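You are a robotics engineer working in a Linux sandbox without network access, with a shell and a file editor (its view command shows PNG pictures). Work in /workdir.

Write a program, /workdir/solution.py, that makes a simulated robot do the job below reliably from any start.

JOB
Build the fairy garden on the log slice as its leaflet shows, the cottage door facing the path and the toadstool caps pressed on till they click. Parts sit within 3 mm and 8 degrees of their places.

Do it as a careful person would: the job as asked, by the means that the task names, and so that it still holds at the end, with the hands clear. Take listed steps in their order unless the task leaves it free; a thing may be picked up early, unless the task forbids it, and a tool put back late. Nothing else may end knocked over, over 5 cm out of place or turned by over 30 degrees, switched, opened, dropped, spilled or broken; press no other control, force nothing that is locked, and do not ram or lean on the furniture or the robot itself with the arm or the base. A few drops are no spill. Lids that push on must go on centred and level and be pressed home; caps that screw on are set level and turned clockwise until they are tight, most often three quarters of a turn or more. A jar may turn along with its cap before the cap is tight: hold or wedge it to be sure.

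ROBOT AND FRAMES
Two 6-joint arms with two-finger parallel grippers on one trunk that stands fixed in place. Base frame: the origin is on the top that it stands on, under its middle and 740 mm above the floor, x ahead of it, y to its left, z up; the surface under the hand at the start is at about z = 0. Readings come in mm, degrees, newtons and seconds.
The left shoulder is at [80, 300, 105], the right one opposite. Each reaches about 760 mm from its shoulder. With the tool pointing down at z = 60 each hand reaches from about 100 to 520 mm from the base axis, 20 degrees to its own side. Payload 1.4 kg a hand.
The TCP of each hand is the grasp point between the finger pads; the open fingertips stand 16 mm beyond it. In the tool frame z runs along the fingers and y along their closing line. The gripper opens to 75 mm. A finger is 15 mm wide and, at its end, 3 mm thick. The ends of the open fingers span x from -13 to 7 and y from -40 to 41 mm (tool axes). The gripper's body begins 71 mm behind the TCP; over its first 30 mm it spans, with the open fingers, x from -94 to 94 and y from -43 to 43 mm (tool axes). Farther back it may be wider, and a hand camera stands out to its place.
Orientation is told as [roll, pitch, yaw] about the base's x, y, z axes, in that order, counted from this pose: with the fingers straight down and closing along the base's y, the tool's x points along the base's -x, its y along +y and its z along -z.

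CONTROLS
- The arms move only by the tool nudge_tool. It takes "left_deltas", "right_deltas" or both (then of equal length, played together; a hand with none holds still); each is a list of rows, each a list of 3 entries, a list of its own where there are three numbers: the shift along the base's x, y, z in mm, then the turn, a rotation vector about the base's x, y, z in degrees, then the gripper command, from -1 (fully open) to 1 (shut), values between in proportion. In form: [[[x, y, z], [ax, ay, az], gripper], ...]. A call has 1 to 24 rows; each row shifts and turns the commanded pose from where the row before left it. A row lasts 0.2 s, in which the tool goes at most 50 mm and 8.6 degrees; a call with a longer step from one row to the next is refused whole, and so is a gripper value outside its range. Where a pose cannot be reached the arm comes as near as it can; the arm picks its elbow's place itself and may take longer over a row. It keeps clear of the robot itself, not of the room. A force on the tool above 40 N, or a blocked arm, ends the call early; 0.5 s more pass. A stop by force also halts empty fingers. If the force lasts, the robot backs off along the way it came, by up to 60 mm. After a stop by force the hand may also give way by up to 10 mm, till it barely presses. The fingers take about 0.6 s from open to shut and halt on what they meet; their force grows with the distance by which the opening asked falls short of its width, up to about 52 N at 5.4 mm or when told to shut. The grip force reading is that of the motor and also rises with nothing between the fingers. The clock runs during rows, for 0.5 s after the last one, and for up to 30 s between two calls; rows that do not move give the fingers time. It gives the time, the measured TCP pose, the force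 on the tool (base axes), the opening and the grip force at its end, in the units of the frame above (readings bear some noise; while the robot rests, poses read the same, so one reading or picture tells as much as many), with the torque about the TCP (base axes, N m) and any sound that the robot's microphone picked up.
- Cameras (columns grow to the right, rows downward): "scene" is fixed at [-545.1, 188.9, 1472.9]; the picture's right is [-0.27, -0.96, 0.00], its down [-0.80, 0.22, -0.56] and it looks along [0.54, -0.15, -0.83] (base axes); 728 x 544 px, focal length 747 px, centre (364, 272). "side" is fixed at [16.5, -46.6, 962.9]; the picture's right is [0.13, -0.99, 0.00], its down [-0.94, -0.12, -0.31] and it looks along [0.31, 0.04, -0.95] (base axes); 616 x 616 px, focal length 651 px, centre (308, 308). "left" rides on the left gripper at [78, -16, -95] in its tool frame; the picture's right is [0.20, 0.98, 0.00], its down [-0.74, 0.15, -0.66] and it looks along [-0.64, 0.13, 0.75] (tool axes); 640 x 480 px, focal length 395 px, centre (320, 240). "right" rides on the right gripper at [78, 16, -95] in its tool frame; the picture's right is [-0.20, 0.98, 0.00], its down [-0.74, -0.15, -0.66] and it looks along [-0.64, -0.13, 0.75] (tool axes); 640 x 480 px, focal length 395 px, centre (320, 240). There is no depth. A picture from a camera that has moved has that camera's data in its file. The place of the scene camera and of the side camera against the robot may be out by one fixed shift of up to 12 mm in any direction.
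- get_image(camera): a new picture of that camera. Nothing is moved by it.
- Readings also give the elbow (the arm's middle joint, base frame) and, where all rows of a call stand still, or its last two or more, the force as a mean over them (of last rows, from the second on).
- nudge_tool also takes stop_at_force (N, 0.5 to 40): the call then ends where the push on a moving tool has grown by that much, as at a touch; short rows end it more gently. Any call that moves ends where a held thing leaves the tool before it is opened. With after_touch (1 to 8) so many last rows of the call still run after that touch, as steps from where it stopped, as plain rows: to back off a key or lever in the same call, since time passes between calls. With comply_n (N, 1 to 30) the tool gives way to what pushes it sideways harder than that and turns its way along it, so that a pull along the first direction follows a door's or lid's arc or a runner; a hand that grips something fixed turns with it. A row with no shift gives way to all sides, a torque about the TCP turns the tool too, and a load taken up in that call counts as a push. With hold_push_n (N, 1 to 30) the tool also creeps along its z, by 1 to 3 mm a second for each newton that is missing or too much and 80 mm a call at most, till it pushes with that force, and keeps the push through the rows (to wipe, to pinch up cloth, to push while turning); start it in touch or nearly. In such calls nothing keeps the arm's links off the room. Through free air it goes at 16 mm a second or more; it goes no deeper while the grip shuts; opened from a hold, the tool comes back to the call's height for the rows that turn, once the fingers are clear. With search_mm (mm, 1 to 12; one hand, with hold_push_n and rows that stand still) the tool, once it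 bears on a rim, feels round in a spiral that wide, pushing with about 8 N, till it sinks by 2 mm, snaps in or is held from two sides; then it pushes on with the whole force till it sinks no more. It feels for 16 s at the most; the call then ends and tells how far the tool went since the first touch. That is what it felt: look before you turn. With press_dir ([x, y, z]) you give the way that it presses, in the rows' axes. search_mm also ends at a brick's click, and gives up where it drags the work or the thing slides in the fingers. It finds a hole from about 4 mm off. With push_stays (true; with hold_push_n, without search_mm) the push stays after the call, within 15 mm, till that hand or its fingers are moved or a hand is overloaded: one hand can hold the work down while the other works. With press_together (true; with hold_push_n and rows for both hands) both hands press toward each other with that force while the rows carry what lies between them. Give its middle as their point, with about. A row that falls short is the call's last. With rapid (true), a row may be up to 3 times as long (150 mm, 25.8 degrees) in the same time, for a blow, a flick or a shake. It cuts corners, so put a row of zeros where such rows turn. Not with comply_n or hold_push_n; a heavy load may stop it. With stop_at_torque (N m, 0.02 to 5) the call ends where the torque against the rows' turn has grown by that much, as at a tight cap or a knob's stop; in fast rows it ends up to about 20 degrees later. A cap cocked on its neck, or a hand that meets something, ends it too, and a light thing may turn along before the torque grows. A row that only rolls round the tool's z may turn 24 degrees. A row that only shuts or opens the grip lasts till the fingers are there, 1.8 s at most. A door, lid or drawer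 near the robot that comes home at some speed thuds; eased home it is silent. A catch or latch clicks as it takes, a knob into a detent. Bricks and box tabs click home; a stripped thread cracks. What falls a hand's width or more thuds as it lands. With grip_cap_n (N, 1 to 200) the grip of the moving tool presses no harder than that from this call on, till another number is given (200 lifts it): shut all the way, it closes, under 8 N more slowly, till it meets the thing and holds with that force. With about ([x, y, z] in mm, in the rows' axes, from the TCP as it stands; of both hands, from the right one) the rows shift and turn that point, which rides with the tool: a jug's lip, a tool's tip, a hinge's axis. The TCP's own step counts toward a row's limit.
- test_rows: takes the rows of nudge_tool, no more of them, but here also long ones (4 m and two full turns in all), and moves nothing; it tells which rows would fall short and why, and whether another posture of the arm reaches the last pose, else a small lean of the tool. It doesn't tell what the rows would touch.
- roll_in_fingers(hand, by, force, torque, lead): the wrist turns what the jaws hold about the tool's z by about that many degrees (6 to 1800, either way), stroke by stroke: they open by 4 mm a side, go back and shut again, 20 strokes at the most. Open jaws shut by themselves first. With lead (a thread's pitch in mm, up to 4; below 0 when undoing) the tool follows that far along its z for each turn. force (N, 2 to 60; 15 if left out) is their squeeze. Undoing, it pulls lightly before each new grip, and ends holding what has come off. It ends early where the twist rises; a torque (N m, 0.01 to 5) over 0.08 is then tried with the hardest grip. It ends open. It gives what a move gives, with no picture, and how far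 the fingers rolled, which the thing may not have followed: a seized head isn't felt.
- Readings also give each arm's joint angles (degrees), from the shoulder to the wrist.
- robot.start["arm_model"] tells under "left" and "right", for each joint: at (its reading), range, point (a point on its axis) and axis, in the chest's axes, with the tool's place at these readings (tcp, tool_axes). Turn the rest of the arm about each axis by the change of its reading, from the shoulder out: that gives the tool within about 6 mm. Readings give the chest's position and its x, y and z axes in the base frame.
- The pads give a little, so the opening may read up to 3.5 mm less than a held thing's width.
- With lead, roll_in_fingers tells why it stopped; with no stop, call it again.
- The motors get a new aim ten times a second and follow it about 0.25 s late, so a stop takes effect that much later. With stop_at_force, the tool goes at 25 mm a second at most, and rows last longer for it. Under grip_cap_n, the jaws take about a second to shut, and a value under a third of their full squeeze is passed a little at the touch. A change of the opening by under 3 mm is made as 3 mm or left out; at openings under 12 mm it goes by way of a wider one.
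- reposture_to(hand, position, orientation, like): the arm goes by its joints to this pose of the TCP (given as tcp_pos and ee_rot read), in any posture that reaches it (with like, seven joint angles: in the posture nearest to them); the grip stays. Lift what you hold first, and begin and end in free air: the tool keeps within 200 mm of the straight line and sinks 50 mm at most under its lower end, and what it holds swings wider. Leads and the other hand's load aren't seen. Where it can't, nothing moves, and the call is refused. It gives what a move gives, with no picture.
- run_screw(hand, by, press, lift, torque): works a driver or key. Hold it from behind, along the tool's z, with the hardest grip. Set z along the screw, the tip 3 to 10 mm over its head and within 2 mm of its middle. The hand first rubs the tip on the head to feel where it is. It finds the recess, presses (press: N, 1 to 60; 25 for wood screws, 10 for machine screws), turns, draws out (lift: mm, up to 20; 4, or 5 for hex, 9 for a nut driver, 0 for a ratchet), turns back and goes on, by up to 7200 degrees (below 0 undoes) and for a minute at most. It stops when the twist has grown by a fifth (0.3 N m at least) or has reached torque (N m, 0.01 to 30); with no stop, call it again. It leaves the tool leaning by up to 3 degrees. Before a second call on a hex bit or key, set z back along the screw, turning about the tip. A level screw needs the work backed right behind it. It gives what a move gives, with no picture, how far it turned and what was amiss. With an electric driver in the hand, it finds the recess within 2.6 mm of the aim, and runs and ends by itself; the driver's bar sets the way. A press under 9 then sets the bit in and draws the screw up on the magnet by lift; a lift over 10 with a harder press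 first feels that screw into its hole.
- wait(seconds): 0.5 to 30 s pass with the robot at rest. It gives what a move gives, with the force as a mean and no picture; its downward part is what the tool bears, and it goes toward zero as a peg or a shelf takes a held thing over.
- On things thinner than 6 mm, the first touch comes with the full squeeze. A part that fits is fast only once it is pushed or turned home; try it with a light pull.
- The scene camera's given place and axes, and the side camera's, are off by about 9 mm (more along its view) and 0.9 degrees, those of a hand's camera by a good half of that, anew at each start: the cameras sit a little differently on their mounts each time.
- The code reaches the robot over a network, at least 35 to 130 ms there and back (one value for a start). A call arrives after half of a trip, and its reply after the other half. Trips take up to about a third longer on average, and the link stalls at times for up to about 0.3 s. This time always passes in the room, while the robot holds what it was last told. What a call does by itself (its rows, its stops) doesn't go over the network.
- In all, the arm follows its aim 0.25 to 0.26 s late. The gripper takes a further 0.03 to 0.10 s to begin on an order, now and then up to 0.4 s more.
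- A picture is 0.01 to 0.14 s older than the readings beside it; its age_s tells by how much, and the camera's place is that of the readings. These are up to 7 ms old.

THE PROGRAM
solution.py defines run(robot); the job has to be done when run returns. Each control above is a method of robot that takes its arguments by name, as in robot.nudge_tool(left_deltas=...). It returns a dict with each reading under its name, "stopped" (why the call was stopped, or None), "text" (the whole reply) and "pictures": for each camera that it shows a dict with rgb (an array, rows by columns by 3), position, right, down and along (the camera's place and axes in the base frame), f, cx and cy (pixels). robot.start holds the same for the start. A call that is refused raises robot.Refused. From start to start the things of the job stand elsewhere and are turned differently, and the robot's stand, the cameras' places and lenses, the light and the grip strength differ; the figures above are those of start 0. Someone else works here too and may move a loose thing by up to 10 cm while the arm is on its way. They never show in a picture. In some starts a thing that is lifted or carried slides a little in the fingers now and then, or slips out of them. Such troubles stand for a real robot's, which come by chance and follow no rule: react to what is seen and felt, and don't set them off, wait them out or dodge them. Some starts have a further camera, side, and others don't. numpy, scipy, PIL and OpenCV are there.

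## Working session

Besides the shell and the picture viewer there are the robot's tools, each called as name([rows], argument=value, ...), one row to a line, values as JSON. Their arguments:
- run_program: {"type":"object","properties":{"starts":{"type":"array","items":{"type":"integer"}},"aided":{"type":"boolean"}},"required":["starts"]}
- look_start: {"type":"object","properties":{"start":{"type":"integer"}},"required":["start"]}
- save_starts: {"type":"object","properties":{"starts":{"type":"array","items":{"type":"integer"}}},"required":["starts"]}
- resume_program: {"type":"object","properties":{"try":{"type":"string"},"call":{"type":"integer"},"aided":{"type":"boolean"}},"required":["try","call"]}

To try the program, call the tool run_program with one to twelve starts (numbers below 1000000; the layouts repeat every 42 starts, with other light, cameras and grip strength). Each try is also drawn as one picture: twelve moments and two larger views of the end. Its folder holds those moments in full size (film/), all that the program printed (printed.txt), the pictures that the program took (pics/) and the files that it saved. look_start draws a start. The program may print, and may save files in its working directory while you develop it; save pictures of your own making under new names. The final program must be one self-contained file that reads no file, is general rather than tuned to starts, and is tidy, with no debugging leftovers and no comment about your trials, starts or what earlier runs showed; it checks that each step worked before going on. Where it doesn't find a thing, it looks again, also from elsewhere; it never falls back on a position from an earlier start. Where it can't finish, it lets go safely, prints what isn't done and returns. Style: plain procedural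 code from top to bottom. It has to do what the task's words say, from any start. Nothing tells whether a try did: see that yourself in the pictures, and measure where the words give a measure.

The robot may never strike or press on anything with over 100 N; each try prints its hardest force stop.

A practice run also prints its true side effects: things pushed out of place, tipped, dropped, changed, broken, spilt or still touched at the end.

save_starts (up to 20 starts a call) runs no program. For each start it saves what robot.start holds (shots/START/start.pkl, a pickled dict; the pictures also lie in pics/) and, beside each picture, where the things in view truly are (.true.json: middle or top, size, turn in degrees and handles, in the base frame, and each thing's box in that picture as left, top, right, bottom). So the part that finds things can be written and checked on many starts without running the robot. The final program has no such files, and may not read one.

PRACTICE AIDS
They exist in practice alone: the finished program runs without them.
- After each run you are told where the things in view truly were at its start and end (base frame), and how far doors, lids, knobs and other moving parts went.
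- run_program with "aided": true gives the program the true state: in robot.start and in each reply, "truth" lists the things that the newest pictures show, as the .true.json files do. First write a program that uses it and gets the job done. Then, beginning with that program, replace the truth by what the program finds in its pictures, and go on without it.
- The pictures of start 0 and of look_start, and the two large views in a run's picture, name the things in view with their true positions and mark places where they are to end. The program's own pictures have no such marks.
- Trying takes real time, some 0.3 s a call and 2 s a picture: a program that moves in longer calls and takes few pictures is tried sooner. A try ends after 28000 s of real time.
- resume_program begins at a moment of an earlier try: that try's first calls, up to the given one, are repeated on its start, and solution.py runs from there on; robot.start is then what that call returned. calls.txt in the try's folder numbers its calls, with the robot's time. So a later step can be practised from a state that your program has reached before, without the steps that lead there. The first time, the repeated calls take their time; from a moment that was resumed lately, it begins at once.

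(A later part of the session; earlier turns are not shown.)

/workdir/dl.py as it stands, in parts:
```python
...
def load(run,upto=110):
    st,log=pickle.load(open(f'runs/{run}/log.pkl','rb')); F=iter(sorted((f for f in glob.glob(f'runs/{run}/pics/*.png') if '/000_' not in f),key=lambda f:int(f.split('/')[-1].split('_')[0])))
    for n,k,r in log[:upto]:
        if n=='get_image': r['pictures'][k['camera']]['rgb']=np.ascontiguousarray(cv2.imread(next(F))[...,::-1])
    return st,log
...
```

run_program(starts=[20,25,26,28,29,31,32,33,35,36,37,83], aided=true)

```text
start 20: the program ran to its end; ended at 799 s after 651 calls; force stops 0; side effects: none; picture: runs/019_start20/film.png
truly, at the start (base frame, mm): log slice middle [349.0, -182.0, 23.0], turned -1.0 degrees; fairy cottage middle [216.0, -363.0, 30.0], turned -164.0 degrees; cottage roof middle [226.0, -498.0, 19.0], turned 84.0 degrees; chimney pot middle [454.0, 138.0, 17.0], turned -103.0 degrees; toy lantern middle [110.0, 145.0, 49.0], turned -69.0 degrees; toadstool stem middle [198.0, 256.0, 24.0], turned -76.0 degrees; toadstool stem middle [179.0, -216.0, 24.0], turned -143.0 degrees; toadstool stem middle [373.0, 63.0, 24.0], turned -29.0 degrees; picket fence middle [324.0, -383.0, 31.0], turned -87.0 degrees; picket fence middle [368.0, -380.0, 31.0], turned -87.0 degrees; rose arch middle [412.0, -378.0, 50.0], turned -87.0 degrees; toadstool cap middle [368.0, 4.0, 10.0], turned -3.0 degrees; toadstool cap middle [309.0, 120.0, 10.0], turned 12.0 degrees; toadstool cap middle [335.0, 189.0, 10.0], turned -71.0 degrees; fence holder middle [368.0, -380.0, 10.0], turned -87.0 degrees; handle bar middle [382.0, 490.0, 32.0], turned -84.0 degrees
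truly, at the end (base frame, mm): log slice middle [349.0, -182.0, 23.0], turned -1.0 degrees; fairy cottage middle [350.0, -130.0, 58.0], turned -1.0 degrees; cottage roof middle [351.0, -131.0, 99.0], turned 179.0 degrees; chimney pot middle [350.0, -131.0, 125.0], turned -149.0 degrees; toy lantern middle [404.0, -189.0, 67.0], turned -169.0 degrees; toadstool stem middle [426.0, -132.0, 51.0], turned -89.0 degrees; toadstool stem middle [280.0, -120.0, 51.0], turned 5.0 degrees; toadstool stem middle [265.0, -174.0, 51.0], turned 5.0 degrees; picket fence middle [413.0, -242.0, 49.0], turned 27.0 degrees; picket fence middle [282.0, -240.0, 49.0], turned -29.0 degrees; rose arch middle [346.0, -270.0, 68.0], turned -1.0 degrees; toadstool cap middle [280.0, -120.0, 76.0], turned 27.0 degrees; toadstool cap middle [265.0, -174.0, 76.0], turned -18.0 degrees; toadstool cap middle [426.0, -132.0, 76.0], turned -160.0 degrees; thumb nut middle [292.0, 470.0, 7.0], turned -90.0 degrees; fence holder middle [368.0, -381.0, 10.0], turned -87.0 degrees
The garden is built.

start 25: the program ran to its end; ended at 1187 s after 804 calls; force stops 0; side effects: none; picture: runs/019_start25/film.png
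truly, at the start (base frame, mm): log slice middle [265.0, -195.0, 23.0], turned 90.0 degrees; fairy cottage middle [249.0, -397.0, 30.0], turned 174.0 degrees; cottage roof middle [211.0, -533.0, 19.0], turned 85.0 degrees; chimney pot middle [202.0, 72.0, 17.0], turned -101.0 degrees; toy lantern middle [263.0, 191.0, 49.0], turned -90.0 degrees; toadstool stem middle [416.0, 86.0, 24.0], turned -123.0 degrees; toadstool stem middle [77.0, 85.0, 24.0], turned -60.0 degrees; toadstool stem middle [234.0, -30.0, 24.0], turned -22.0 degrees; picket fence middle [353.0, -414.0, 31.0], turned -84.0 degrees; picket fence middle [397.0, -409.0, 31.0], turned -84.0 degrees; rose arch middle [440.0, -405.0, 50.0], turned -84.0 degrees; toadstool cap middle [335.0, -8.0, 10.0], turned 21.0 degrees; toadstool cap middle [153.0, 15.0, 10.0], turned -13.0 degrees; toadstool cap middle [111.0, 167.0, 10.0], turned -53.0 degrees; fence holder middle [397.0, -409.0, 10.0], turned -84.0 degrees; fairy garden leaflet middle [591.0, -226.0, 133.0], turned -94.0 degrees
truly, at the end (base frame, mm): log slice middle [265.0, -195.0, 23.0], turned 90.0 degrees; fairy cottage middle [213.0, -195.0, 58.0], turned 90.0 degrees; cottage roof middle [212.0, -195.0, 99.0], turned 90.0 degrees; chimney pot middle [212.0, -195.0, 125.0], turned -116.0 degrees; toy lantern middle [271.0, -139.0, 67.0], turned 179.0 degrees; toadstool stem middle [213.0, -119.0, 51.0], turned -69.0 degrees; toadstool stem middle [260.0, -279.0, 51.0], turned -135.0 degrees; toadstool stem middle [206.0, -265.0, 51.0], turned -23.0 degrees; picket fence middle [324.0, -261.0, 49.0], turned -118.0 degrees; picket fence middle [324.0, -128.0, 49.0], turned -62.0 degrees; rose arch middle [353.0, -195.0, 68.0],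 turned -89.0 degrees; toadstool cap middle [260.0, -279.0, 76.0], turned -39.0 degrees; toadstool cap middle [206.0, -265.0, 76.0], turned -42.0 degrees; toadstool cap middle [213.0, -119.0, 76.0], turned -53.0 degrees; thumb nut middle [292.0, 470.0, 7.0], turned -90.0 degrees; fence holder middle [396.0, -409.0, 10.0], turned -84.0 degrees
Setback: the roof slipped out of the fingers
Setback: the cottage isn't where it was
Setback: the cottage isn't where it was
Setback: the cottage isn't where it was
The garden is built.

start 26: the program ran to its end; ended at 382 s after 2258 calls; force stops 0; side effects: none; picture: runs/019_start26/film.png
truly, at the start (base frame, mm): log slice middle [290.0, -58.0, 23.0], turned 89.0 degrees; fairy cottage middle [291.0, -437.0, 30.0], turned -97.0 degrees; cottage roof middle [241.0, -284.0, 19.0], turned -153.0 degrees; chimney pot middle [328.0, 234.0, 17.0], turned 83.0 degrees; toy lantern middle [249.0, 269.0, 49.0], turned -90.0 degrees; toadstool stem middle [125.0, 12.0, 24.0], turned -51.0 degrees; toadstool stem middle [190.0, 184.0, 24.0], turned 9.0 degrees; toadstool stem middle [149.0, 148.0, 24.0], turned -40.0 degrees; picket fence middle [336.0, -300.0, 31.0], turned -71.0 degrees; picket fence middle [377.0, -286.0, 31.0], turned -71.0 degrees; rose arch middle [419.0, -272.0, 50.0], turned -71.0 degrees; toadstool cap middle [447.0, -83.0, 10.0], turned -92.0 degrees; toadstool cap middle [436.0, 223.0, 10.0], turned -13.0 degrees; toadstool cap middle [399.0, 124.0, 10.0], turned 16.0 degrees; fence holder middle [377.0, -286.0, 10.0], turned -71.0 degrees; peg holder middle [249.0, 185.0, 10.0], turned -90.0 degrees
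truly, at the end (base frame, mm): log slice middle [290.0, -58.0, 23.0], turned 89.0 degrees; fairy cottage middle [291.0, -437.0, 30.0], turned -97.0 degrees; cottage roof middle [241.0, -284.0, 19.0], turned -153.0 degrees; chimney pot middle [328.0, 234.0, 17.0], turned 83.0 degrees; toy lantern middle [249.0, 269.0, 49.0], turned -90.0 degrees; toadstool stem middle [125.0, 12.0, 24.0], turned -51.0 degrees; toadstool stem middle [190.0, 184.0, 24.0], turned 9.0 degrees; toadstool stem middle [149.0, 148.0, 24.0], turned -40.0 degrees; picket fence middle [336.0, -300.0, 31.0], turned -71.0 degrees; picket fence middle [377.0, -286.0, 31.0], turned -71.0 degrees; rose arch middle [419.0, -272.0, 50.0], turned -71.0 degrees; toadstool cap middle [447.0, -83.0, 10.0], turned -92.0 degrees; toadstool cap middle [436.0, 223.0, 10.0], turned -13.0 degrees; toadstool cap middle [399.0, 124.0, 10.0], turned 16.0 degrees; peg holder middle [249.0, 185.0, 10.0], turned -90.0 degrees; thumb nut middle [292.0, 570.0, 7.0], turned -90.0 degrees
Setback: a move of the left hand ended early: out of reach
Setback: a move of the left hand ended early: out of reach
Setback: the left arm found no free way
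Setback: a move of the left hand ended early: out of reach
Setback: a move of the left hand ended early: out of reach
Setback: a move of the left hand ended early: out of reach
Not done: cottage, roof, pot, stem, stem, stem, cap, cap, cap, lantern, fence, fence, arch

start 28: the program ran to its end; ended at 817 s after 655 calls; force stops 0; side effects: none; picture: runs/019_start28/film.png
truly, at the start (base frame, mm): log slice middle [332.0, -37.0, 23.0], turned 89.0 degrees; fairy cottage middle [377.0, -362.0, 30.0], turned 146.0 degrees; cottage roof middle [192.0, -388.0, 19.0], turned 30.0 degrees; chimney pot middle [115.0, 14.0, 17.0], turned 123.0 degrees; toy lantern middle [242.0, 289.0, 49.0], turned -90.0 degrees; toadstool stem middle [373.0, 325.0, 24.0], turned -140.0 degrees; toadstool stem middle [309.0, 118.0, 24.0], turned 155.0 degrees; toadstool stem middle [367.0, 159.0, 24.0], turned 39.0 degrees; picket fence middle [337.0, -229.0, 31.0], turned -106.0 degrees; picket fence middle [380.0, -241.0, 31.0], turned -106.0 degrees; rose arch middle [422.0, -253.0, 50.0], turned -106.0 degrees; toadstool cap middle [164.0, 320.0, 10.0], turned 169.0 degrees; toadstool cap middle [404.0, 237.0, 10.0], turned -155.0 degrees; toadstool cap middle [339.0, 236.0, 10.0], turned -52.0 degrees; fence holder middle [380.0, -241.0, 10.0], turned -106.0 degrees; peg holder middle [242.0, 205.0, 10.0], turned -90.0 degrees
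truly, at the end (base frame, mm): log slice middle [332.0, -37.0, 23.0], turned 89.0 degrees; fairy cottage middle [279.0, -36.0, 58.0], turned 89.0 degrees; cottage roof middle [279.0, -37.0, 99.0], turned 89.0 degrees; chimney pot middle [279.0, -37.0, 125.0], turned 60.0 degrees; toy lantern middle [339.0, 19.0, 67.0], turned -153.0 degrees; toadstool stem middle [281.0, 40.0, 51.0], turned -122.0 degrees; toadstool stem middle [271.0, -106.0, 51.0], turned 122.0 degrees; toadstool stem middle [325.0, -121.0, 51.0], turned 26.0 degrees; picket fence middle [390.0, -104.0, 49.0], turned -119.0 degrees; picket fence middle [392.0, 29.0, 49.0], turned -63.0 degrees; rose arch middle [420.0, -38.0, 68.0], turned -91.0 degrees; toadstool cap middle [281.0, 40.0, 76.0], turned 167.0 degrees; toadstool cap middle [325.0, -121.0, 76.0], turned 175.0 degrees; toadstool cap middle [271.0, -106.0, 76.0], turned -111.0 degrees; peg holder middle [242.0, 205.0, 10.0], turned -90.0 degrees; fence holder middle [379.0, -241.0, 10.0], turned -106.0 degrees
The garden is built.

start 29: the program ran to its end; ended at 842 s after 624 calls; force stops 0; side effects: none; picture: runs/019_start29/film.png
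truly, at the start (base frame, mm): log slice middle [281.0, -189.0, 23.0], turned 86.0 degrees; fairy cottage middle [298.0, -506.0, 30.0], turned 6.0 degrees; cottage roof middle [114.0, -490.0, 19.0], turned -115.0 degrees; chimney pot middle [186.0, 106.0, 17.0], turned 36.0 degrees; toy lantern middle [242.0, 189.0, 49.0], turned -90.0 degrees; toadstool stem middle [348.0, 88.0, 24.0], turned 98.0 degrees; toadstool stem middle [275.0, 276.0, 24.0], turned -94.0 degrees; toadstool stem middle [153.0, 18.0, 24.0], turned 112.0 degrees; picket fence middle [310.0, -389.0, 31.0], turned -96.0 degrees; picket fence middle [353.0, -394.0, 31.0], turned -96.0 degrees; rose arch middle [397.0, -399.0, 50.0], turned -96.0 degrees; toadstool cap middle [352.0, 201.0, 10.0], turned 125.0 degrees; toadstool cap middle [527.0, 73.0, 10.0], turned 101.0 degrees; toadstool cap middle [359.0, 27.0, 10.0], turned -137.0 degrees; fence holder middle [353.0, -394.0, 10.0], turned -96.0 degrees; fairy garden leaflet middle [587.0, -190.0, 133.0], turned -94.0 degrees
truly, at the end (base frame, mm): log slice middle [281.0, -189.0, 23.0], turned 86.0 degrees; fairy cottage middle [230.0, -186.0, 58.0], turned 86.0 degrees; cottage roof middle [229.0, -187.0, 99.0], turned 86.0 degrees; chimney pot middle [229.0, -187.0, 125.0], turned -11.0 degrees; toy lantern middle [291.0, -134.0, 67.0], turned -155.0 degrees; toadstool stem middle [270.0, -272.0, 51.0], turned 82.0 degrees; toadstool stem middle [234.0, -110.0, 51.0], turned -140.0 degrees; toadstool stem middle [216.0, -255.0, 51.0], turned 95.0 degrees; picket fence middle [335.0, -259.0, 49.0], turned 58.0 degrees; picket fence middle [345.0, -128.0, 49.0], turned 113.0 degrees; rose arch middle [369.0, -195.0, 68.0], turned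 86.0 degrees; toadstool cap middle [270.0, -272.0, 76.0], turned 118.0 degrees; toadstool cap middle [234.0, -110.0, 76.0], turned 95.0 degrees; toadstool cap middle [216.0, -255.0, 76.0], turned 130.0 degrees; fence holder middle [353.0, -394.0, 10.0], turned -97.0 degrees; thumb nut middle [292.0, 470.0, 7.0], turned -90.0 degrees
The garden is built.

start 31: the program ran to its end; ended at 758 s after 595 calls; force stops 0; side effects: none; picture: runs/019_start31/film.png
truly, at the start (base frame, mm): log slice middle [356.0, -292.0, 23.0], turned -90.0 degrees; fairy cottage middle [130.0, -479.0, 30.0], turned -103.0 degrees; cottage roof middle [401.0, -606.0, 19.0], turned -138.0 degrees; chimney pot middle [474.0, -63.0, 17.0], turned -78.0 degrees; toy lantern middle [195.0, 49.0, 49.0], turned -125.0 degrees; toadstool stem middle [150.0, -203.0, 24.0], turned -127.0 degrees; toadstool stem middle [392.0, -29.0, 24.0], turned -166.0 degrees; toadstool stem middle [333.0, 39.0, 24.0], turned 72.0 degrees; picket fence middle [376.0, -478.0, 31.0], turned -95.0 degrees; picket fence middle [419.0, -483.0, 31.0], turned -95.0 degrees; rose arch middle [463.0, -487.0, 50.0], turned -95.0 degrees; toadstool cap middle [154.0, -375.0, 10.0], turned -151.0 degrees; toadstool cap middle [297.0, 154.0, 10.0], turned 171.0 degrees; toadstool cap middle [372.0, -112.0, 10.0], turned 90.0 degrees; handle bar middle [382.0, 390.0, 32.0], turned -84.0 degrees; fence holder middle [419.0, -483.0, 10.0], turned -95.0 degrees
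truly, at the end (base frame, mm): log slice middle [356.0, -292.0, 23.0], turned -90.0 degrees; fairy cottage middle [408.0, -292.0, 58.0], turned -90.0 degrees; cottage roof middle [407.0, -292.0, 99.0], turned -90.0 degrees; chimney pot middle [407.0, -292.0, 125.0], turned -62.0 degrees; toy lantern middle [350.0, -348.0, 67.0], turned 151.0 degrees; toadstool stem middle [408.0, -368.0, 51.0], turned 113.0 degrees; toadstool stem middle [416.0, -222.0, 51.0], turned 125.0 degrees; toadstool stem middle [363.0, -208.0, 51.0], turned 41.0 degrees; picket fence middle [297.0, -225.0, 49.0], turned -119.0 degrees; picket fence middle [296.0, -357.0, 49.0], turned -62.0 degrees; rose arch middle [268.0, -291.0, 68.0], turned -91.0 degrees; toadstool cap middle [408.0, -368.0, 76.0], turned 56.0 degrees; toadstool cap middle [363.0, -208.0, 76.0], turned 111.0 degrees; toadstool cap middle [416.0, -222.0, 76.0], turned 48.0 degrees; thumb nut middle [292.0, 370.0, 7.0], turned -90.0 degrees; thumb nut middle [292.0, 450.0, 7.0], turned -90.0 degrees
The garden is built.

start 32: the program ran to its end; ended at 892 s after 652 calls; force stops 0; side effects: none; picture: runs/019_start32/film.png
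truly, at the start (base frame, mm): log slice middle [337.0, -288.0, 23.0], turned -90.0 degrees; fairy cottage middle [199.0, -660.0, 30.0], turned -71.0 degrees; cottage roof middle [149.0, -505.0, 19.0], turned -10.0 degrees; chimney pot middle [127.0, 176.0, 17.0], turned 123.0 degrees; toy lantern middle [255.0, 93.0, 49.0], turned -90.0 degrees; toadstool stem middle [462.0, -136.0, 24.0], turned -179.0 degrees; toadstool stem middle [163.0, -157.0, 24.0], turned 141.0 degrees; toadstool stem middle [89.0, 63.0, 24.0], turned 10.0 degrees; picket fence middle [307.0, -534.0, 31.0], turned -91.0 degrees; picket fence middle [351.0, -535.0, 31.0], turned -91.0 degrees; rose arch middle [395.0, -535.0, 50.0], turned -91.0 degrees; toadstool cap middle [324.0, 116.0, 10.0], turned -141.0 degrees; toadstool cap middle [383.0, -48.0, 10.0], turned -141.0 degrees; toadstool cap middle [373.0, 35.0, 10.0], turned -10.0 degrees; handle bar middle [382.0, 390.0, 32.0], turned -84.0 degrees; thumb nut middle [292.0, 370.0, 7.0], turned -90.0 degrees
truly, at the end (base frame, mm): log slice middle [337.0, -288.0, 23.0], turned -90.0 degrees; fairy cottage middle [389.0, -288.0, 58.0], turned -89.0 degrees; cottage roof middle [389.0, -289.0, 99.0], turned -89.0 degrees; chimney pot middle [389.0, -289.0, 125.0], turned 52.0 degrees; toy lantern middle [331.0, -344.0, 67.0], turned -121.0 degrees; toadstool stem middle [389.0, -364.0, 51.0], turned -62.0 degrees; toadstool stem middle [397.0, -218.0, 51.0], turned 166.0 degrees; toadstool stem middle [343.0, -204.0, 51.0], turned -54.0 degrees; picket fence middle [278.0, -355.0, 49.0], turned -62.0 degrees; picket fence middle [278.0, -222.0, 49.0], turned -118.0 degrees; rose arch middle [250.0, -289.0, 68.0], turned -90.0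 degrees; toadstool cap middle [389.0, -364.0, 76.0], turned 138.0 degrees; toadstool cap middle [397.0, -218.0, 76.0], turned -129.0 degrees; toadstool cap middle [343.0, -204.0, 76.0], turned -43.0 degrees; thumb nut middle [292.0, 370.0, 7.0], turned -90.0 degrees; handle bar middle [382.0, 390.0, 32.0], turned -84.0 degrees
Setback: the cap isn't where it was
The garden is built.

start 33: the program ran to its end; ended at 945 s after 668 calls; force stops 0; side effects: none; picture: runs/019_start33/film.png
truly, at the start (base frame, mm): log slice middle [359.0, -49.0, 23.0], turned 177.0 degrees; fairy cottage middle [353.0, -396.0, 30.0], turned 178.0 degrees; cottage roof middle [456.0, -250.0, 19.0], turned -69.0 degrees; chimney pot middle [495.0, 122.0, 17.0], turned -90.0 degrees; toy lantern middle [263.0, 301.0, 49.0], turned -97.0 degrees; toadstool stem middle [221.0, 392.0, 24.0], turned -177.0 degrees; toadstool stem middle [204.0, -15.0, 24.0], turned 74.0 degrees; toadstool stem middle [359.0, 176.0, 24.0], turned 104.0 degrees; picket fence middle [263.0, -250.0, 31.0], turned -104.0 degrees; picket fence middle [306.0, -261.0, 31.0], turned -104.0 degrees; rose arch middle [349.0, -271.0, 50.0], turned -104.0 degrees; toadstool cap middle [149.0, -117.0, 10.0], turned 157.0 degrees; toadstool cap middle [384.0, 235.0, 10.0], turned -87.0 degrees; toadstool cap middle [128.0, 190.0, 10.0], turned 101.0 degrees; fence holder middle [306.0, -261.0, 10.0], turned -104.0 degrees; peg holder middle [253.0, 217.0, 10.0], turned -97.0 degrees
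truly, at the end (base frame, mm): log slice middle [359.0, -49.0, 23.0], turned 177.0 degrees; fairy cottage middle [356.0, -102.0, 58.0], turned 177.0 degrees; cottage roof middle [355.0, -102.0, 99.0], turned -3.0 degrees; chimney pot middle [355.0, -102.0, 125.0], turned -146.0 degrees; toy lantern middle [304.0, -41.0, 67.0], turned 177.0 degrees; toadstool stem middle [280.0, -97.0, 51.0], turned 44.0 degrees; toadstool stem middle [426.0, -113.0, 51.0], turned 52.0 degrees; toadstool stem middle [443.0, -59.0, 51.0], turned 89.0 degrees; picket fence middle [429.0, 6.0, 49.0], turned 149.0 degrees; picket fence middle [296.0, 13.0, 49.0], turned 26.0 degrees; rose arch middle [363.0, 38.0, 68.0], turned 178.0 degrees; toadstool cap middle [426.0, -113.0, 76.0], turned 131.0 degrees; toadstool cap middle [443.0, -59.0, 76.0], turned -174.0 degrees; toadstool cap middle [280.0, -97.0, 76.0], turned -64.0 degrees; fence holder middle [306.0, -261.0, 10.0], turned -104.0 degrees; peg holder middle [253.0, 217.0, 10.0], turned -97.0 degrees
Setback: the cap isn't where it was
The garden is built.

start 35: the program ran to its end; ended at 660 s after 474 calls; force stops 0; side effects: none; picture: runs/019_start35/film.png
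truly, at the start (base frame, mm): log slice middle [290.0, 63.0, 23.0], turned -84.0 degrees; fairy cottage middle [252.0, -139.0, 30.0], turned -24.0 degrees; cottage roof middle [299.0, -280.0, 19.0], turned -122.0 degrees; chimney pot middle [127.0, 188.0, 17.0], turned -57.0 degrees; toy lantern middle [190.0, 422.0, 49.0], turned -90.0 degrees; toadstool stem middle [379.0, 404.0, 24.0], turned -106.0 degrees; toadstool stem middle [304.0, 312.0, 24.0], turned 27.0 degrees; toadstool stem middle [212.0, 520.0, 24.0], turned -25.0 degrees; picket fence middle [340.0, -164.0, 31.0], turned -80.0 degrees; picket fence middle [383.0, -157.0, 31.0], turned -80.0 degrees; rose arch middle [427.0, -149.0, 50.0], turned -80.0 degrees; toadstool cap middle [65.0, 109.0, 10.0], turned -72.0 degrees; toadstool cap middle [331.0, 257.0, 10.0], turned 178.0 degrees; toadstool cap middle [15.0, 417.0, 10.0], turned -67.0 degrees; fence holder middle [383.0, -157.0, 10.0], turned -80.0 degrees; fairy garden leaflet middle [545.0, 132.0, 133.0], turned -90.0 degrees
truly, at the end (base frame, mm): log slice middle [290.0, 63.0, 23.0], turned -84.0 degrees; fairy cottage middle [342.0, 68.0, 58.0], turned -83.0 degrees; cottage roof middle [341.0, 68.0, 99.0], turned -83.0 degrees; chimney pot middle [341.0, 68.0, 125.0], turned 163.0 degrees; toy lantern middle [190.0, 422.0, 49.0], turned -90.0 degrees; toadstool stem middle [343.0, 139.0, 51.0], turned -146.0 degrees; toadstool stem middle [288.0, 147.0, 51.0], turned -44.0 degrees; picket fence middle [340.0, -164.0, 31.0], turned -80.0 degrees; picket fence middle [383.0, -157.0, 31.0], turned -80.0 degrees; rose arch middle [427.0, -149.0, 50.0], turned -80.0 degrees; toadstool cap middle [288.0, 147.0, 76.0], turned -19.0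 degrees; toadstool cap middle [343.0, 139.0, 76.0], turned 152.0 degrees; toadstool cap middle [15.0, 417.0, 10.0], turned -67.0 degrees; peg holder middle [191.0, 338.0, 10.0], turned -90.0 degrees; pump barrel middle [253.0, -656.0, 67.0], turned -90.0 degrees; fence holder middle [383.0, -157.0, 10.0], turned -80.0 degrees
Setback: a move of the left hand ended early: out of reach
Setback: a move of the left hand ended early: out of reach
Setback: a move of the left hand ended early: out of reach
Setback: a move of the left hand ended early: out of reach
Setback: a move of the left hand ended early: out of reach
Setback: a move of the left hand ended early: out of reach
Not done: cap, lantern, fence, fence, arch

start 36: the program ran to its end; ended at 903 s after 649 calls; force stops 0; side effects: none; picture: runs/019_start36/film.png
truly, at the start (base frame, mm): log slice middle [346.0, -169.0, 23.0], turned -82.0 degrees; fairy cottage middle [290.0, -450.0, 30.0], turned 13.0 degrees; cottage roof middle [176.0, -522.0, 19.0], turned -108.0 degrees; chimney pot middle [344.0, 30.0, 17.0], turned -44.0 degrees; toy lantern middle [220.0, 172.0, 49.0], turned -89.0 degrees; toadstool stem middle [297.0, 29.0, 24.0], turned -59.0 degrees; toadstool stem middle [104.0, 168.0, 24.0], turned -40.0 degrees; toadstool stem middle [170.0, 265.0, 24.0], turned -24.0 degrees; picket fence middle [418.0, -406.0, 31.0], turned -117.0 degrees; picket fence middle [457.0, -426.0, 31.0], turned -117.0 degrees; rose arch middle [497.0, -446.0, 50.0], turned -117.0 degrees; toadstool cap middle [424.0, 164.0, 10.0], turned 91.0 degrees; toadstool cap middle [310.0, 194.0, 10.0], turned -167.0 degrees; toadstool cap middle [439.0, 102.0, 10.0], turned -63.0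 degrees; fence holder middle [457.0, -426.0, 10.0], turned -117.0 degrees; handle bar middle [382.0, 490.0, 32.0], turned -84.0 degrees
truly, at the end (base frame, mm): log slice middle [346.0, -169.0, 23.0], turned -82.0 degrees; fairy cottage middle [397.0, -161.0, 58.0], turned -82.0 degrees; cottage roof middle [396.0, -161.0, 99.0], turned 98.0 degrees; chimney pot middle [396.0, -161.0, 125.0], turned -51.0 degrees; toy lantern middle [348.0, -225.0, 67.0], turned -173.0 degrees; toadstool stem middle [395.0, -91.0, 51.0], turned -126.0 degrees; toadstool stem middle [340.0, -85.0, 51.0], turned -44.0 degrees; toadstool stem middle [408.0, -236.0, 51.0], turned -62.0 degrees; picket fence middle [278.0, -111.0, 49.0], turned -110.0 degrees; picket fence middle [296.0, -242.0, 49.0], turned -54.0 degrees; rose arch middle [258.0, -181.0, 68.0], turned -82.0 degrees; toadstool cap middle [408.0, -236.0, 76.0], turned 39.0 degrees; toadstool cap middle [340.0, -85.0, 76.0], turned -128.0 degrees; toadstool cap middle [395.0, -91.0, 76.0], turned -43.0 degrees; thumb nut middle [292.0, 470.0, 7.0], turned -90.0 degrees; handle bar middle [382.0, 490.0, 32.0], turned -84.0 degrees
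Setback: the roof slipped out of the fingers
The garden is built.

start 37: the program ran to its end; ended at 1209 s after 783 calls; force stops 0; side effects: none; picture: runs/019_start37/film.png
truly, at the start (base frame, mm): log slice middle [287.0, -163.0, 23.0], turned 90.0 degrees; fairy cottage middle [153.0, -350.0, 30.0], turned -52.0 degrees; cottage roof middle [221.0, -476.0, 19.0], turned 80.0 degrees; chimney pot middle [273.0, -3.0, 17.0], turned -83.0 degrees; toy lantern middle [263.0, 224.0, 49.0], turned -87.0 degrees; toadstool stem middle [450.0, 2.0, 24.0], turned -150.0 degrees; toadstool stem middle [205.0, 228.0, 8.0], turned 83.0 degrees; toadstool stem middle [435.0, 63.0, 24.0], turned -7.0 degrees; picket fence middle [376.0, -440.0, 31.0], turned -95.0 degrees; picket fence middle [420.0, -444.0, 31.0], turned -95.0 degrees; rose arch middle [464.0, -448.0, 50.0], turned -95.0 degrees; toadstool cap middle [128.0, 30.0, 10.0], turned 151.0 degrees; toadstool cap middle [342.0, 220.0, 10.0], turned 71.0 degrees; toadstool cap middle [454.0, -78.0, 10.0], turned -85.0 degrees; handle bar middle [382.0, 490.0, 32.0], turned -84.0 degrees; fence holder middle [420.0, -444.0, 10.0], turned -95.0 degrees
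truly, at the end (base frame, mm): log slice middle [287.0, -163.0, 23.0], turned 90.0 degrees; fairy cottage middle [235.0, -163.0, 58.0], turned 89.0 degrees; cottage roof middle [235.0, -163.0, 99.0], turned -91.0 degrees; chimney pot middle [235.0, -163.0, 125.0], turned -97.0 degrees; toy lantern middle [293.0, -107.0, 67.0], turned -73.0 degrees; toadstool stem middle [280.0, -248.0, 51.0], turned -125.0 degrees; toadstool stem middle [235.0, -87.0, 51.0], turned 4.0 degrees; toadstool stem middle [226.0, -233.0, 51.0], turned 36.0 degrees; picket fence middle [345.0, -230.0, 49.0], turned 61.0 degrees; picket fence middle [346.0, -98.0, 49.0], turned 118.0 degrees; rose arch middle [390.0, -440.0, 25.0], turned -95.0 degrees; toadstool cap middle [226.0, -233.0, 76.0], turned 138.0 degrees; toadstool cap middle [235.0, -87.0, 76.0], turned -62.0 degrees; toadstool cap middle [280.0, -248.0, 76.0], turned -22.0 degrees; thumb nut middle [292.0, 470.0, 7.0], turned -90.0 degrees; handle bar middle [382.0, 490.0, 32.0], turned -84.0 degrees
Setback: the cottage isn't where it was
Setback: the lantern slipped out of the fingers
Setback: the arch slipped out of the fingers
Setback: the arch can neither be gripped nor pushed where it is
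Setback: the arch can neither be gripped nor pushed where it is
Setback: the arch can neither be gripped nor pushed where it is
Setback: the arch can neither be gripped nor pushed where it is
Setback: the arch can neither be gripped nor pushed where it is
Not done: arch

start 83: the program ran to its end; ended at 1189 s after 939 calls; force stops 0; side effects: fairy fence is still touched; picture: runs/019_start83/film.png
truly, at the start (base frame, mm): log slice middle [324.0, -125.0, 23.0], turned 54.0 degrees; fairy cottage middle [489.0, -354.0, 30.0], turned 89.0 degrees; cottage roof middle [393.0, -322.0, 19.0], turned 38.0 degrees; chimney pot middle [183.0, 43.0, 17.0], turned 65.0 degrees; toy lantern middle [37.0, 93.0, 49.0], turned -45.0 degrees; toadstool stem middle [117.0, -61.0, 24.0], turned -167.0 degrees; toadstool stem middle [241.0, 100.0, 24.0], turned -165.0 degrees; toadstool stem middle [-65.0, -55.0, 24.0], turned -107.0 degrees; picket fence middle [534.0, -258.0, 31.0], turned -57.0 degrees; picket fence middle [570.0, -234.0, 31.0], turned -57.0 degrees; rose arch middle [607.0, -210.0, 50.0], turned -57.0 degrees; toadstool cap middle [268.0, 161.0, 10.0], turned 55.0 degrees; toadstool cap middle [125.0, 111.0, 10.0], turned 100.0 degrees; toadstool cap middle [140.0, 268.0, 10.0], turned -37.0 degrees; fence holder middle [570.0, -234.0, 10.0], turned -57.0 degrees; fairy garden leaflet middle [613.0, 30.0, 133.0], turned -38.0 degrees
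truly, at the end (base frame, mm): log slice middle [324.0, -125.0, 23.0], turned 54.0 degrees; fairy cottage middle [282.0, -94.0, 58.0], turned 55.0 degrees; cottage roof middle [282.0, -94.0, 99.0], turned 55.0 degrees; chimney pot middle [283.0, -95.0, 125.0], turned 26.0 degrees; toy lantern middle [361.0, -83.0, 67.0], turned -126.0 degrees; toadstool stem middle [235.0, -146.0, 51.0], turned 93.0 degrees; toadstool stem middle [270.0, -189.0, 51.0], turned 143.0 degrees; toadstool stem middle [327.0, -33.0, 51.0], turned 82.0 degrees; picket fence middle [333.0, -213.0, 49.0], turned 26.0 degrees; picket fence middle [381.0, -97.0, 210.0], turned 157.0 degrees; rose arch middle [607.0, -210.0, 50.0], turned -57.0 degrees; toadstool cap middle [235.0, -146.0, 76.0], turned 34.0 degrees; toadstool cap middle [270.0, -189.0, 76.0], turned 138.0 degrees; toadstool cap middle [327.0, -33.0, 76.0], turned 16.0 degrees; fairy garden leaflet middle [613.0, 30.0, 133.0], turned -38.0 degrees; fence holder middle [570.0, -234.0, 10.0], turned -57.0 degrees
Setback: the fence didn't go into its seat
Setback: the fence didn't go into its seat
Setback: the fence didn't go into its seat
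Setback: the fence can't be put there as it is held
Setback: the fence can't be put there as it is held
Setback: the fence can't be put there as it is held
Setback: the fence can't be put there as it is held
Not done: fence, arch
```

```bash
cd /workdir; cut -c1-250 runs/019_start26/say.txt | awk '$1>=78' | grep -E "SETBACK|plan|====|travel|found|door" | head -40; grep -c veto runs/019_start26/say.txt; grep -A3 -m2 veto runs/019_start26/say.txt | cut -c1-500; python3 - <<'E'
import pickle
st,log=pickle.load(open('runs/019_start26/log.pkl','rb'))
for i,(n,k,r) in enumerate(log):
    if n=='nudge_tool' and any('out of reach' in key for key in r):
        print(i+1,len(k['left_deltas']),{a:b for a,b in r.items() if 'reach' in a or 'left_j' in a or 'left_tcp' in a})
E
```

```text
99 53s travel left [[-1.0, -45.0, 95.0, 72.0, 90.0, 68.0], [-10.0, -40.0, 90.0, 85.0, 75.0, 80.0]]
130 99s SETBACK a move of the left hand ended early: out of reach
130 99s ====== cottage (0, 52, 28, 0)
1639 99s SETBACK the left arm found no free way
1639 99s ====== cottage (0, 52, 28, 0)
2092 99s travel left [[-17.0, -43.0, 93.0, 80.0, 76.0, 78.0], [-10.0, -40.0, 90.0, 85.0, 75.0, 80.0]]
2126 286s SETBACK a move of the left hand ended early: out of reach
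2126 286s ====== cottage (0, 52, 28, 0)
2157 286s travel left [[-1.0, -47.0, 92.0, 75.0, 88.0, 85.0], [-10.0, -40.0, 90.0, 85.0, 75.0, 80.0]]
2189 331s SETBACK a move of the left hand ended early: out of reach
2189 331s ====== cottage (0, 52, 28, 0)
2223 331s travel left [[-5.0, -41.0, 85.0, 79.0, 86.0, 68.0], [-10.0, -40.0, 90.0, 85.0, 75.0, 80.0]]
2256 377s SETBACK a move of the left hand ended early: out of reach
2257 377s travel left [[-20.0, -35.0, 95.0, 80.0, 90.0, 0.0]]
1052
38 53s veto left [[84.09, -38.93, 92.62, 82.6, 87.38, 105.5], [-10.0, -40.0, 90.0, 85.0, 75.0, 80.0]] left hand would fall short: row 7, 11, 14, 16, 18, 20, 22, 23 (row 7: joint 4 at its end (1 is at the shoulder); short by 11.0 mm and 3.0 degrees; no clear posture reaches the last pose from here; it does with the tool turned by [-2.0, -15.0, 1.0] degrees about the base axes)
40 53s veto left [[84.09, -38.93, 92.62, 82.6, 87.38, 105.5], [21.36, -35.54, 91.68, 81.0, 80.31, 98.44], [-10.0, -40.0, 90.0, 85.0, 75.0, 80.0]] left hand would fall short: row 19, 23 (row 19: joint 4 at its end (1 is at the shoulder); short by 8.0 mm and 1.0 degrees; no clear posture reaches the last pose from here; it does with the tool turned by [-2.0, -15.0, 1.0] degrees about the base axes)
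42 53s veto left [[84.09, -38.93, 92.62, 82.6, 87.38, 105.5], [30.85, -40.96, 87.1, 83.11, 91.86, 84.92], [-10.0, -40.0, 90.0, 85.0, 75.0, 80.0]] left hand would fall short: row 16, 23 (row 16: joint 4 at its end (1 is at the shoulder); short by 6.0 mm and 2.0 degrees; no clear posture reaches the last pose from here; it does with the tool turned by [-2.0, -15.0, 1.0] degrees about the base axes)
44 53s veto left [[84.09, -38.93, 92.62, 82.6, 87.38, 105.5], [41.14, -34.35, 96.4, 84.04, 87.33, 96.4], [-10.0, -40.0, 90.0, 85.0, 75.0, 80.0]] left hand would fall short: row 15, 21 (row 15: joint 4 at its end (1 is at the shoulder); short by 13.0 mm and 3.0 degrees; no clear posture reaches the last pose from here; it does with the tool turned by [-2.0, -15.0, 1.0] degrees about the base axes)
45 53s veto left [[84.09, -38.93, 92.62, 82.6, 87.38, 105.5], [61.41, -36.92, 95.74, 84.3, 91.43, 88.04]] left hand would fall short: row 17 (row 17: joint 4 at its end (1 is at the shoulder); short by 4.0 mm and 1.0 degrees; no clear posture reaches the last pose from here; it does with the tool turned by [-13.0, -7.0, -1.0] degrees about the base axes)
37 8 {'left_tcp_pos': [29.8, 106.6, 339.6], 'left_joint angles': [83.9, -38.9, 0.0, 92.6, 82.6, 87.2, 105.4], 'left hand out of reach, approached as far as the arm can': 'row 6 (row 6: joint 4 at its end (1 is at the shoulder); short by 11.0 mm and 5.0 degrees)'}
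130 8 {'left_tcp_pos': [31.9, 99.8, 341.6], 'left_joint angles': [81.2, -37.8, 0.0, 92.4, 82.1, 84.4, 106.1], 'left hand out of reach, approached as far as the arm can': 'row 5 (row 5: joint 4 at its end (1 is at the shoulder); short by 6.0 mm and 3.0 degrees)'}
2126 7 {'left_tcp_pos': [30.6, 102.2, 341.1], 'left_joint angles': [82.4, -38.0, 0.0, 92.3, 82.4, 85.6, 105.8], 'left hand out of reach, approached as far as the arm can': 'row 5 (row 5: joint 4 at its end (1 is at the shoulder); short by 10.0 mm and 5.0 degrees)'}
2189 7 {'left_tcp_pos': [28.9, 108.8, 341.5], 'left_joint angles': [85.0, -39.3, 0.0, 92.4, 82.7, 88.1, 105.7], 'left hand out of reach, approached as far as the arm can': 'row 5 (row 5: joint 4 at its end (1 is at the shoulder); short by 7.0 mm and 3.0 degrees)'}
2256 8 {'left_tcp_pos': [29.3, 107.2, 340.4], 'left_joint angles': [85.1, -38.9, 0.0, 92.3, 82.8, 88.4, 106.2], 'left hand out of reach, approached as far as the arm can': 'row 6 (row 6: joint 4 at its end (1 is at the shoulder); short by 10.0 mm and 5.0 degrees)'}
```

```bash
cd /workdir && python3 - <<'E'
import pickle,glob,numpy as np
for d in ['019_start26','019_start35','019_start20','019_start83','018_start13','018_start16']:
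    st,log=pickle.load(open(f'runs/{d}/log.pkl','rb'))
    job=pickle.load(open(f'runs/{d}/job.pkl','rb'))
    for h in ('left','right'):
        m=st['arm_model'][h]; J=m['joints'] if isinstance(m,dict) and 'joints' in m else m
        print(d,h,[j['range'] for j in J],job['errors'][h][:6].round(1))
E
grep -h -o "row [0-9]*: [a-z][^;]*;" runs/01[789]_start*/say.txt | sed 's/row [0-9]*: //' | sort | uniq -c | sort -rn | head
```

```text
   1052 joint 4 at its end (1 is at the shoulder);
    225 the arm would meet the other arm;
    154 the arm would meet the robot's body;Traceback (most recent call last):
  File "<stdin>", line 7, in <module>
TypeError: string indices must be integers, not 'str'
```

```bash
cd /workdir && python3 - <<'E'
import pickle,glob,numpy as np
st,log=pickle.load(open(f'runs/019_start26/log.pkl','rb'))
print(str(st['arm_model']['left'])[:1500])
for d in ['019_start26','019_start35','019_start20','019_start83','018_start13','018_start16']:
    st,log=pickle.load(open(f'runs/{d}/log.pkl','rb'))
    job=pickle.load(open(f'runs/{d}/job.pkl','rb'))
    for h in ('left','right'):
        m=st['arm_model'][h]
        J=[v for k,v in m.items() if isinstance(v,dict)] or m['joints']
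        J=J.values() if isinstance(J,dict) else J
        try: print(d,h,[j['range'] for j in J],job['errors'][h][:6].round(1))
        except Exception as e: print(e)
E
```

```text
{'at': [0.24, 25.58, 0.0, 78.28, 77.19, 89.41, 0.15], 'range': [[-148.0, 173.0], [-88.0, 118.0], [0.0, 0.0], [2.0, 175.0], [-88.0, 88.0], [2.0, 178.0], [-118.0, 118.0]], 'point': [[60.0, 300.0, -40.9], [80.0, 299.9, 0.0], [80.0, 299.9, 0.0], [194.0, 299.4, 238.2], [446.2, 298.3, 237.7], [484.4, 298.2, 163.0], [444.2, 298.0, 128.4]], 'axis': [[0.0, 0.0, -1.0], [0.0043, 1.0, 0.0], [0.0, 0.0, 0.0], [0.0043, 1.0, 0.0], [0.0043, 1.0, 0.0], [0.9998, -0.0043, -0.0185], [0.0186, 0.0102, 0.9998]], 'slides': [False, False, False, False, False, False, False], 'tcp': [397.8, 296.7, -1.8], 'tool_axes': [[-0.9998, 0.0017, 0.0186], [0.0015, 0.9999, -0.0103], [-0.0186, -0.0102, -0.9998]]}Traceback (most recent call last):
  File "<stdin>", line 9, in <module>
KeyError: 'joints'
```

```bash
cd /workdir && python3 - <<'E'
import pickle,glob,numpy as np
np.set_printoptions(suppress=True,linewidth=200)
S=set()
for d in sorted(glob.glob('runs/01[789]_start*')):
    st,log=pickle.load(open(f'{d}/log.pkl','rb'))
    job=pickle.load(open(f'{d}/job.pkl','rb'))
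    S|={str(st['arm_model'][h]['range']) for h in ('left','right')}
    print(d[5:],*[job['errors'][h][:6].round(1) for h in ('left','right')])
print(S)
st,log=pickle.load(open(f'runs/019_start26/log.pkl','rb'))
for n,k,r in log[:38]:
    if n=='nudge_tool' and 'left_deltas' in k: print(r['left_joint angles'],[v for a,v in r.items() if 'reach' in a])
E
```

```text
017_start0 [ 0.6  0.5  0.1  1.2  0.9 -0.3] [-0.2  0.3 -0.3  3.6  0.5 -3.7]
017_start1 [ 0.8  0.   0.2 -0.1  1.3  0. ] [ 0.   0.4 -0.   2.   1.4  3.2]
017_start10 [0.  0.4 0.8 1.  0.6 0.8] [-0.  -0.1 -0.2  1.4 -0.4  0.7]
017_start11 [ 0.6 -0.1  0.3  3.2  0.7 -0.2] [ 0.   0.6 -0.2  0.9 -0.   1.5]
017_start12 [ 0.   0.8 -0.2  4.6  0.2 -1.3] [ 0.2 -0.3  0.4  0.8 -0.  -1.6]
017_start15 [-0.3 -0.6 -0.3 -2.2  1.3 -0.9] [ 0.9  0.  -0.2  1.1  1.4 -2.6]
017_start19 [ 0.5 -0.4  0.4 -0.7  1.5  1.9] [ 0.6 -0.1  0.7  1.1  2.6 -4.4]
017_start2 [ 0.8 -0.   0.1 -1.6  1.3  2.6] [ 0.4 -0.1 -0.5  0.8  1.9  1.2]
017_start3 [-0.5  0.3 -0.3 -3.7 -1.   5.3] [-0.6  0.1  0.4  0.7 -0.7 -0.6]
017_start4 [ 0.9 -0.   0.5 -3.3  0.4 -1.1] [-0.4 -0.6 -0.   0.6  1.7 -3. ]
017_start7 [-0.6 -0.3  0.1  2.   0.1  1.8] [ 0.6 -0.4  0.1 -3.1 -0.3 -2.3]
017_start8 [ 0.4 -0.1 -0.7 -1.9  2.3 -0.1] [-0.2 -0.1 -0.5  2.  -1.1 -2.2]
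018_start1 [ 0.6  0.2 -0.1  0.2  1.2  0. ] [ 0.1  0.1 -0.   2.   1.3  3.2]
018_start13 [ 0.3 -0.1 -0.4 -1.5 -0.6  1.6] [-0.6 -0.6  0.2  1.5 -0.2  3.5]
018_start16 [ 1.  -0.2 -0.2 -1.9 -0.8  0.8] [-0.9  0.1  0.   4.7  2.1 -0.6]
018_start17 [-0.2  0.4 -0.1  1.3 -1.1  0.5] [-0.1 -0.   0.2  1.9 -0.5  2. ]
018_start18 [-0.1  0.3  0.1 -1.2 -0.9  1.6] [-0.6 -0.5 -0.1  0.3 -1.7  3.7]
018_start21 [ 0.6 -0.4  0.2 -0.3  1.8  2.7] [ 0.8  0.7 -1.   1.   2.6  0.1]
018_start22 [-0.5  0.1  0.1  1.3 -2.3  4.1] [-0.2 -0.  -0.1  2.6 -0.5  1.2]
018_start24 [ 0.3 -0.2 -0.3  0.2 -1.3  2.8] [ 0.   0.2  0.2  1.3  0.6 -4. ]
018_start27 [ 0.1 -0.1 -0.1  0.3  1.5 -1.8] [ 0.4  0.3 -0.1 -0.7  0.8 -0.4]
018_start30 [ 2.2 -0.1  0.3 -1.4  1.8 -4.1] [-0.6 -0.6 -0.  -3.5  2.6 -2.9]
018_start34 [ 0.3 -0.6  0.4 -1.2  0.2  2.6] [ 0.1 -0.3  0.2  0.   0.8  2.6]
018_start41 [-0.   0.5 -0.3 -2.1 -2.1 -3.7] [-0.9  0.1 -0.1  3.4 -0.6  2.5]
019_start20 [-0.2  0.2 -0.5  5.   0.4 -0.7] [-0.5 -0.1 -0.1  0.2 -1.4 -1.5]
019_start25 [ 0.3  0.2 -0.3 -1.8  0.9  2.2] [0.4 0.2 0.4 0.5 1.  1. ]
019_start26 [0. 0. 0. 0. 0. 0.] [0. 0. 0. 0. 0. 0.]
019_start28 [0.6 0.1 0.1 1.5 4.  0.8] [ 0.4 -0.2  0.1  0.1 -0.2 -1.5]
019_start29 [-0.1  0.3 -0.2  0.5  1.9 -5.3] [ 0.1 -0.   0.4  0.9 -2.   1. ]
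019_start31 [ 0.2  0.3  0.1 -1.   0.5  2.7] [ 0.4 -0.2 -0.  -0.3  0.1  3. ]
019_start32 [ 0.6 -0.5 -0.2 -3.2  0.2 -0.7] [-0.4  0.2  0.3  0.5  0.   2.5]
019_start33 [ 0.7 -0.1 -0.8 -2.7  0.2 -1.6] [-0.8 -0.1  0.4  0.6 -0.8  0.9]
019_start35 [ 1.   0.3  0.2 -3.   2.   1.1] [-0.1 -0.1 -0.3  4.6  1.2 -2.2]
019_start36 [-0.8  0.8 -0.   1.8 -1.4  1.2] [ 0.6 -0.   0.1 -2.4 -0.1  0.4]
019_start37 [-0.5  0.4  0.6  1.  -0.7  0.6] [ 0.1 -0.1  0.3 -1.4 -0.6  0.5]
019_start83 [ 0.5  0.7 -0.6 -2.  -2.  -3.5] [-1.4  0.4 -0.4  3.5 -0.7  2.5]
{'[[-148.0, 173.0], [-88.0, 118.0], [0.0, 0.0], [2.0, 175.0], [-88.0, 88.0], [2.0, 178.0], [-118.0, 118.0]]'}
[0.8, 3.2, 0.0, 60.6, 79.0, 90.5, 0.3] []
[-19.9, -35.6, 0.0, 94.9, 80.3, 89.6, -0.6] []
[-10.9, -39.1, 0.0, 89.2, 85.4, 75.1, 80.0] []
[-45.9, -35.2, 0.0, 90.1, 85.0, 89.2, 89.2] []
[-49.9, -24.8, 0.0, 95.1, 85.7, 35.6, 106.0] []
[-108.3, -30.3, 0.0, 95.3, 83.3, 50.2, 102.3] []
[-64.9, -40.7, 0.0, 95.9, 85.6, 77.0, 101.6] []
[16.4, -36.1, 0.0, 85.0, 86.4, 83.0, 106.4] []
[30.7, -40.4, 0.0, 90.2, 85.5, 100.9, 111.0] []
[44.7, -34.5, 0.0, 90.0, 83.0, 74.1, 94.6] []
[60.5, -35.0, 0.0, 95.3, 79.8, 65.1, 105.2] []
[83.9, -38.9, 0.0, 92.6, 82.6, 87.2, 105.4] ['row 6 (row 6: joint 4 at its end (1 is at the shoulder); short by 11.0 mm and 5.0 degrees)']
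```

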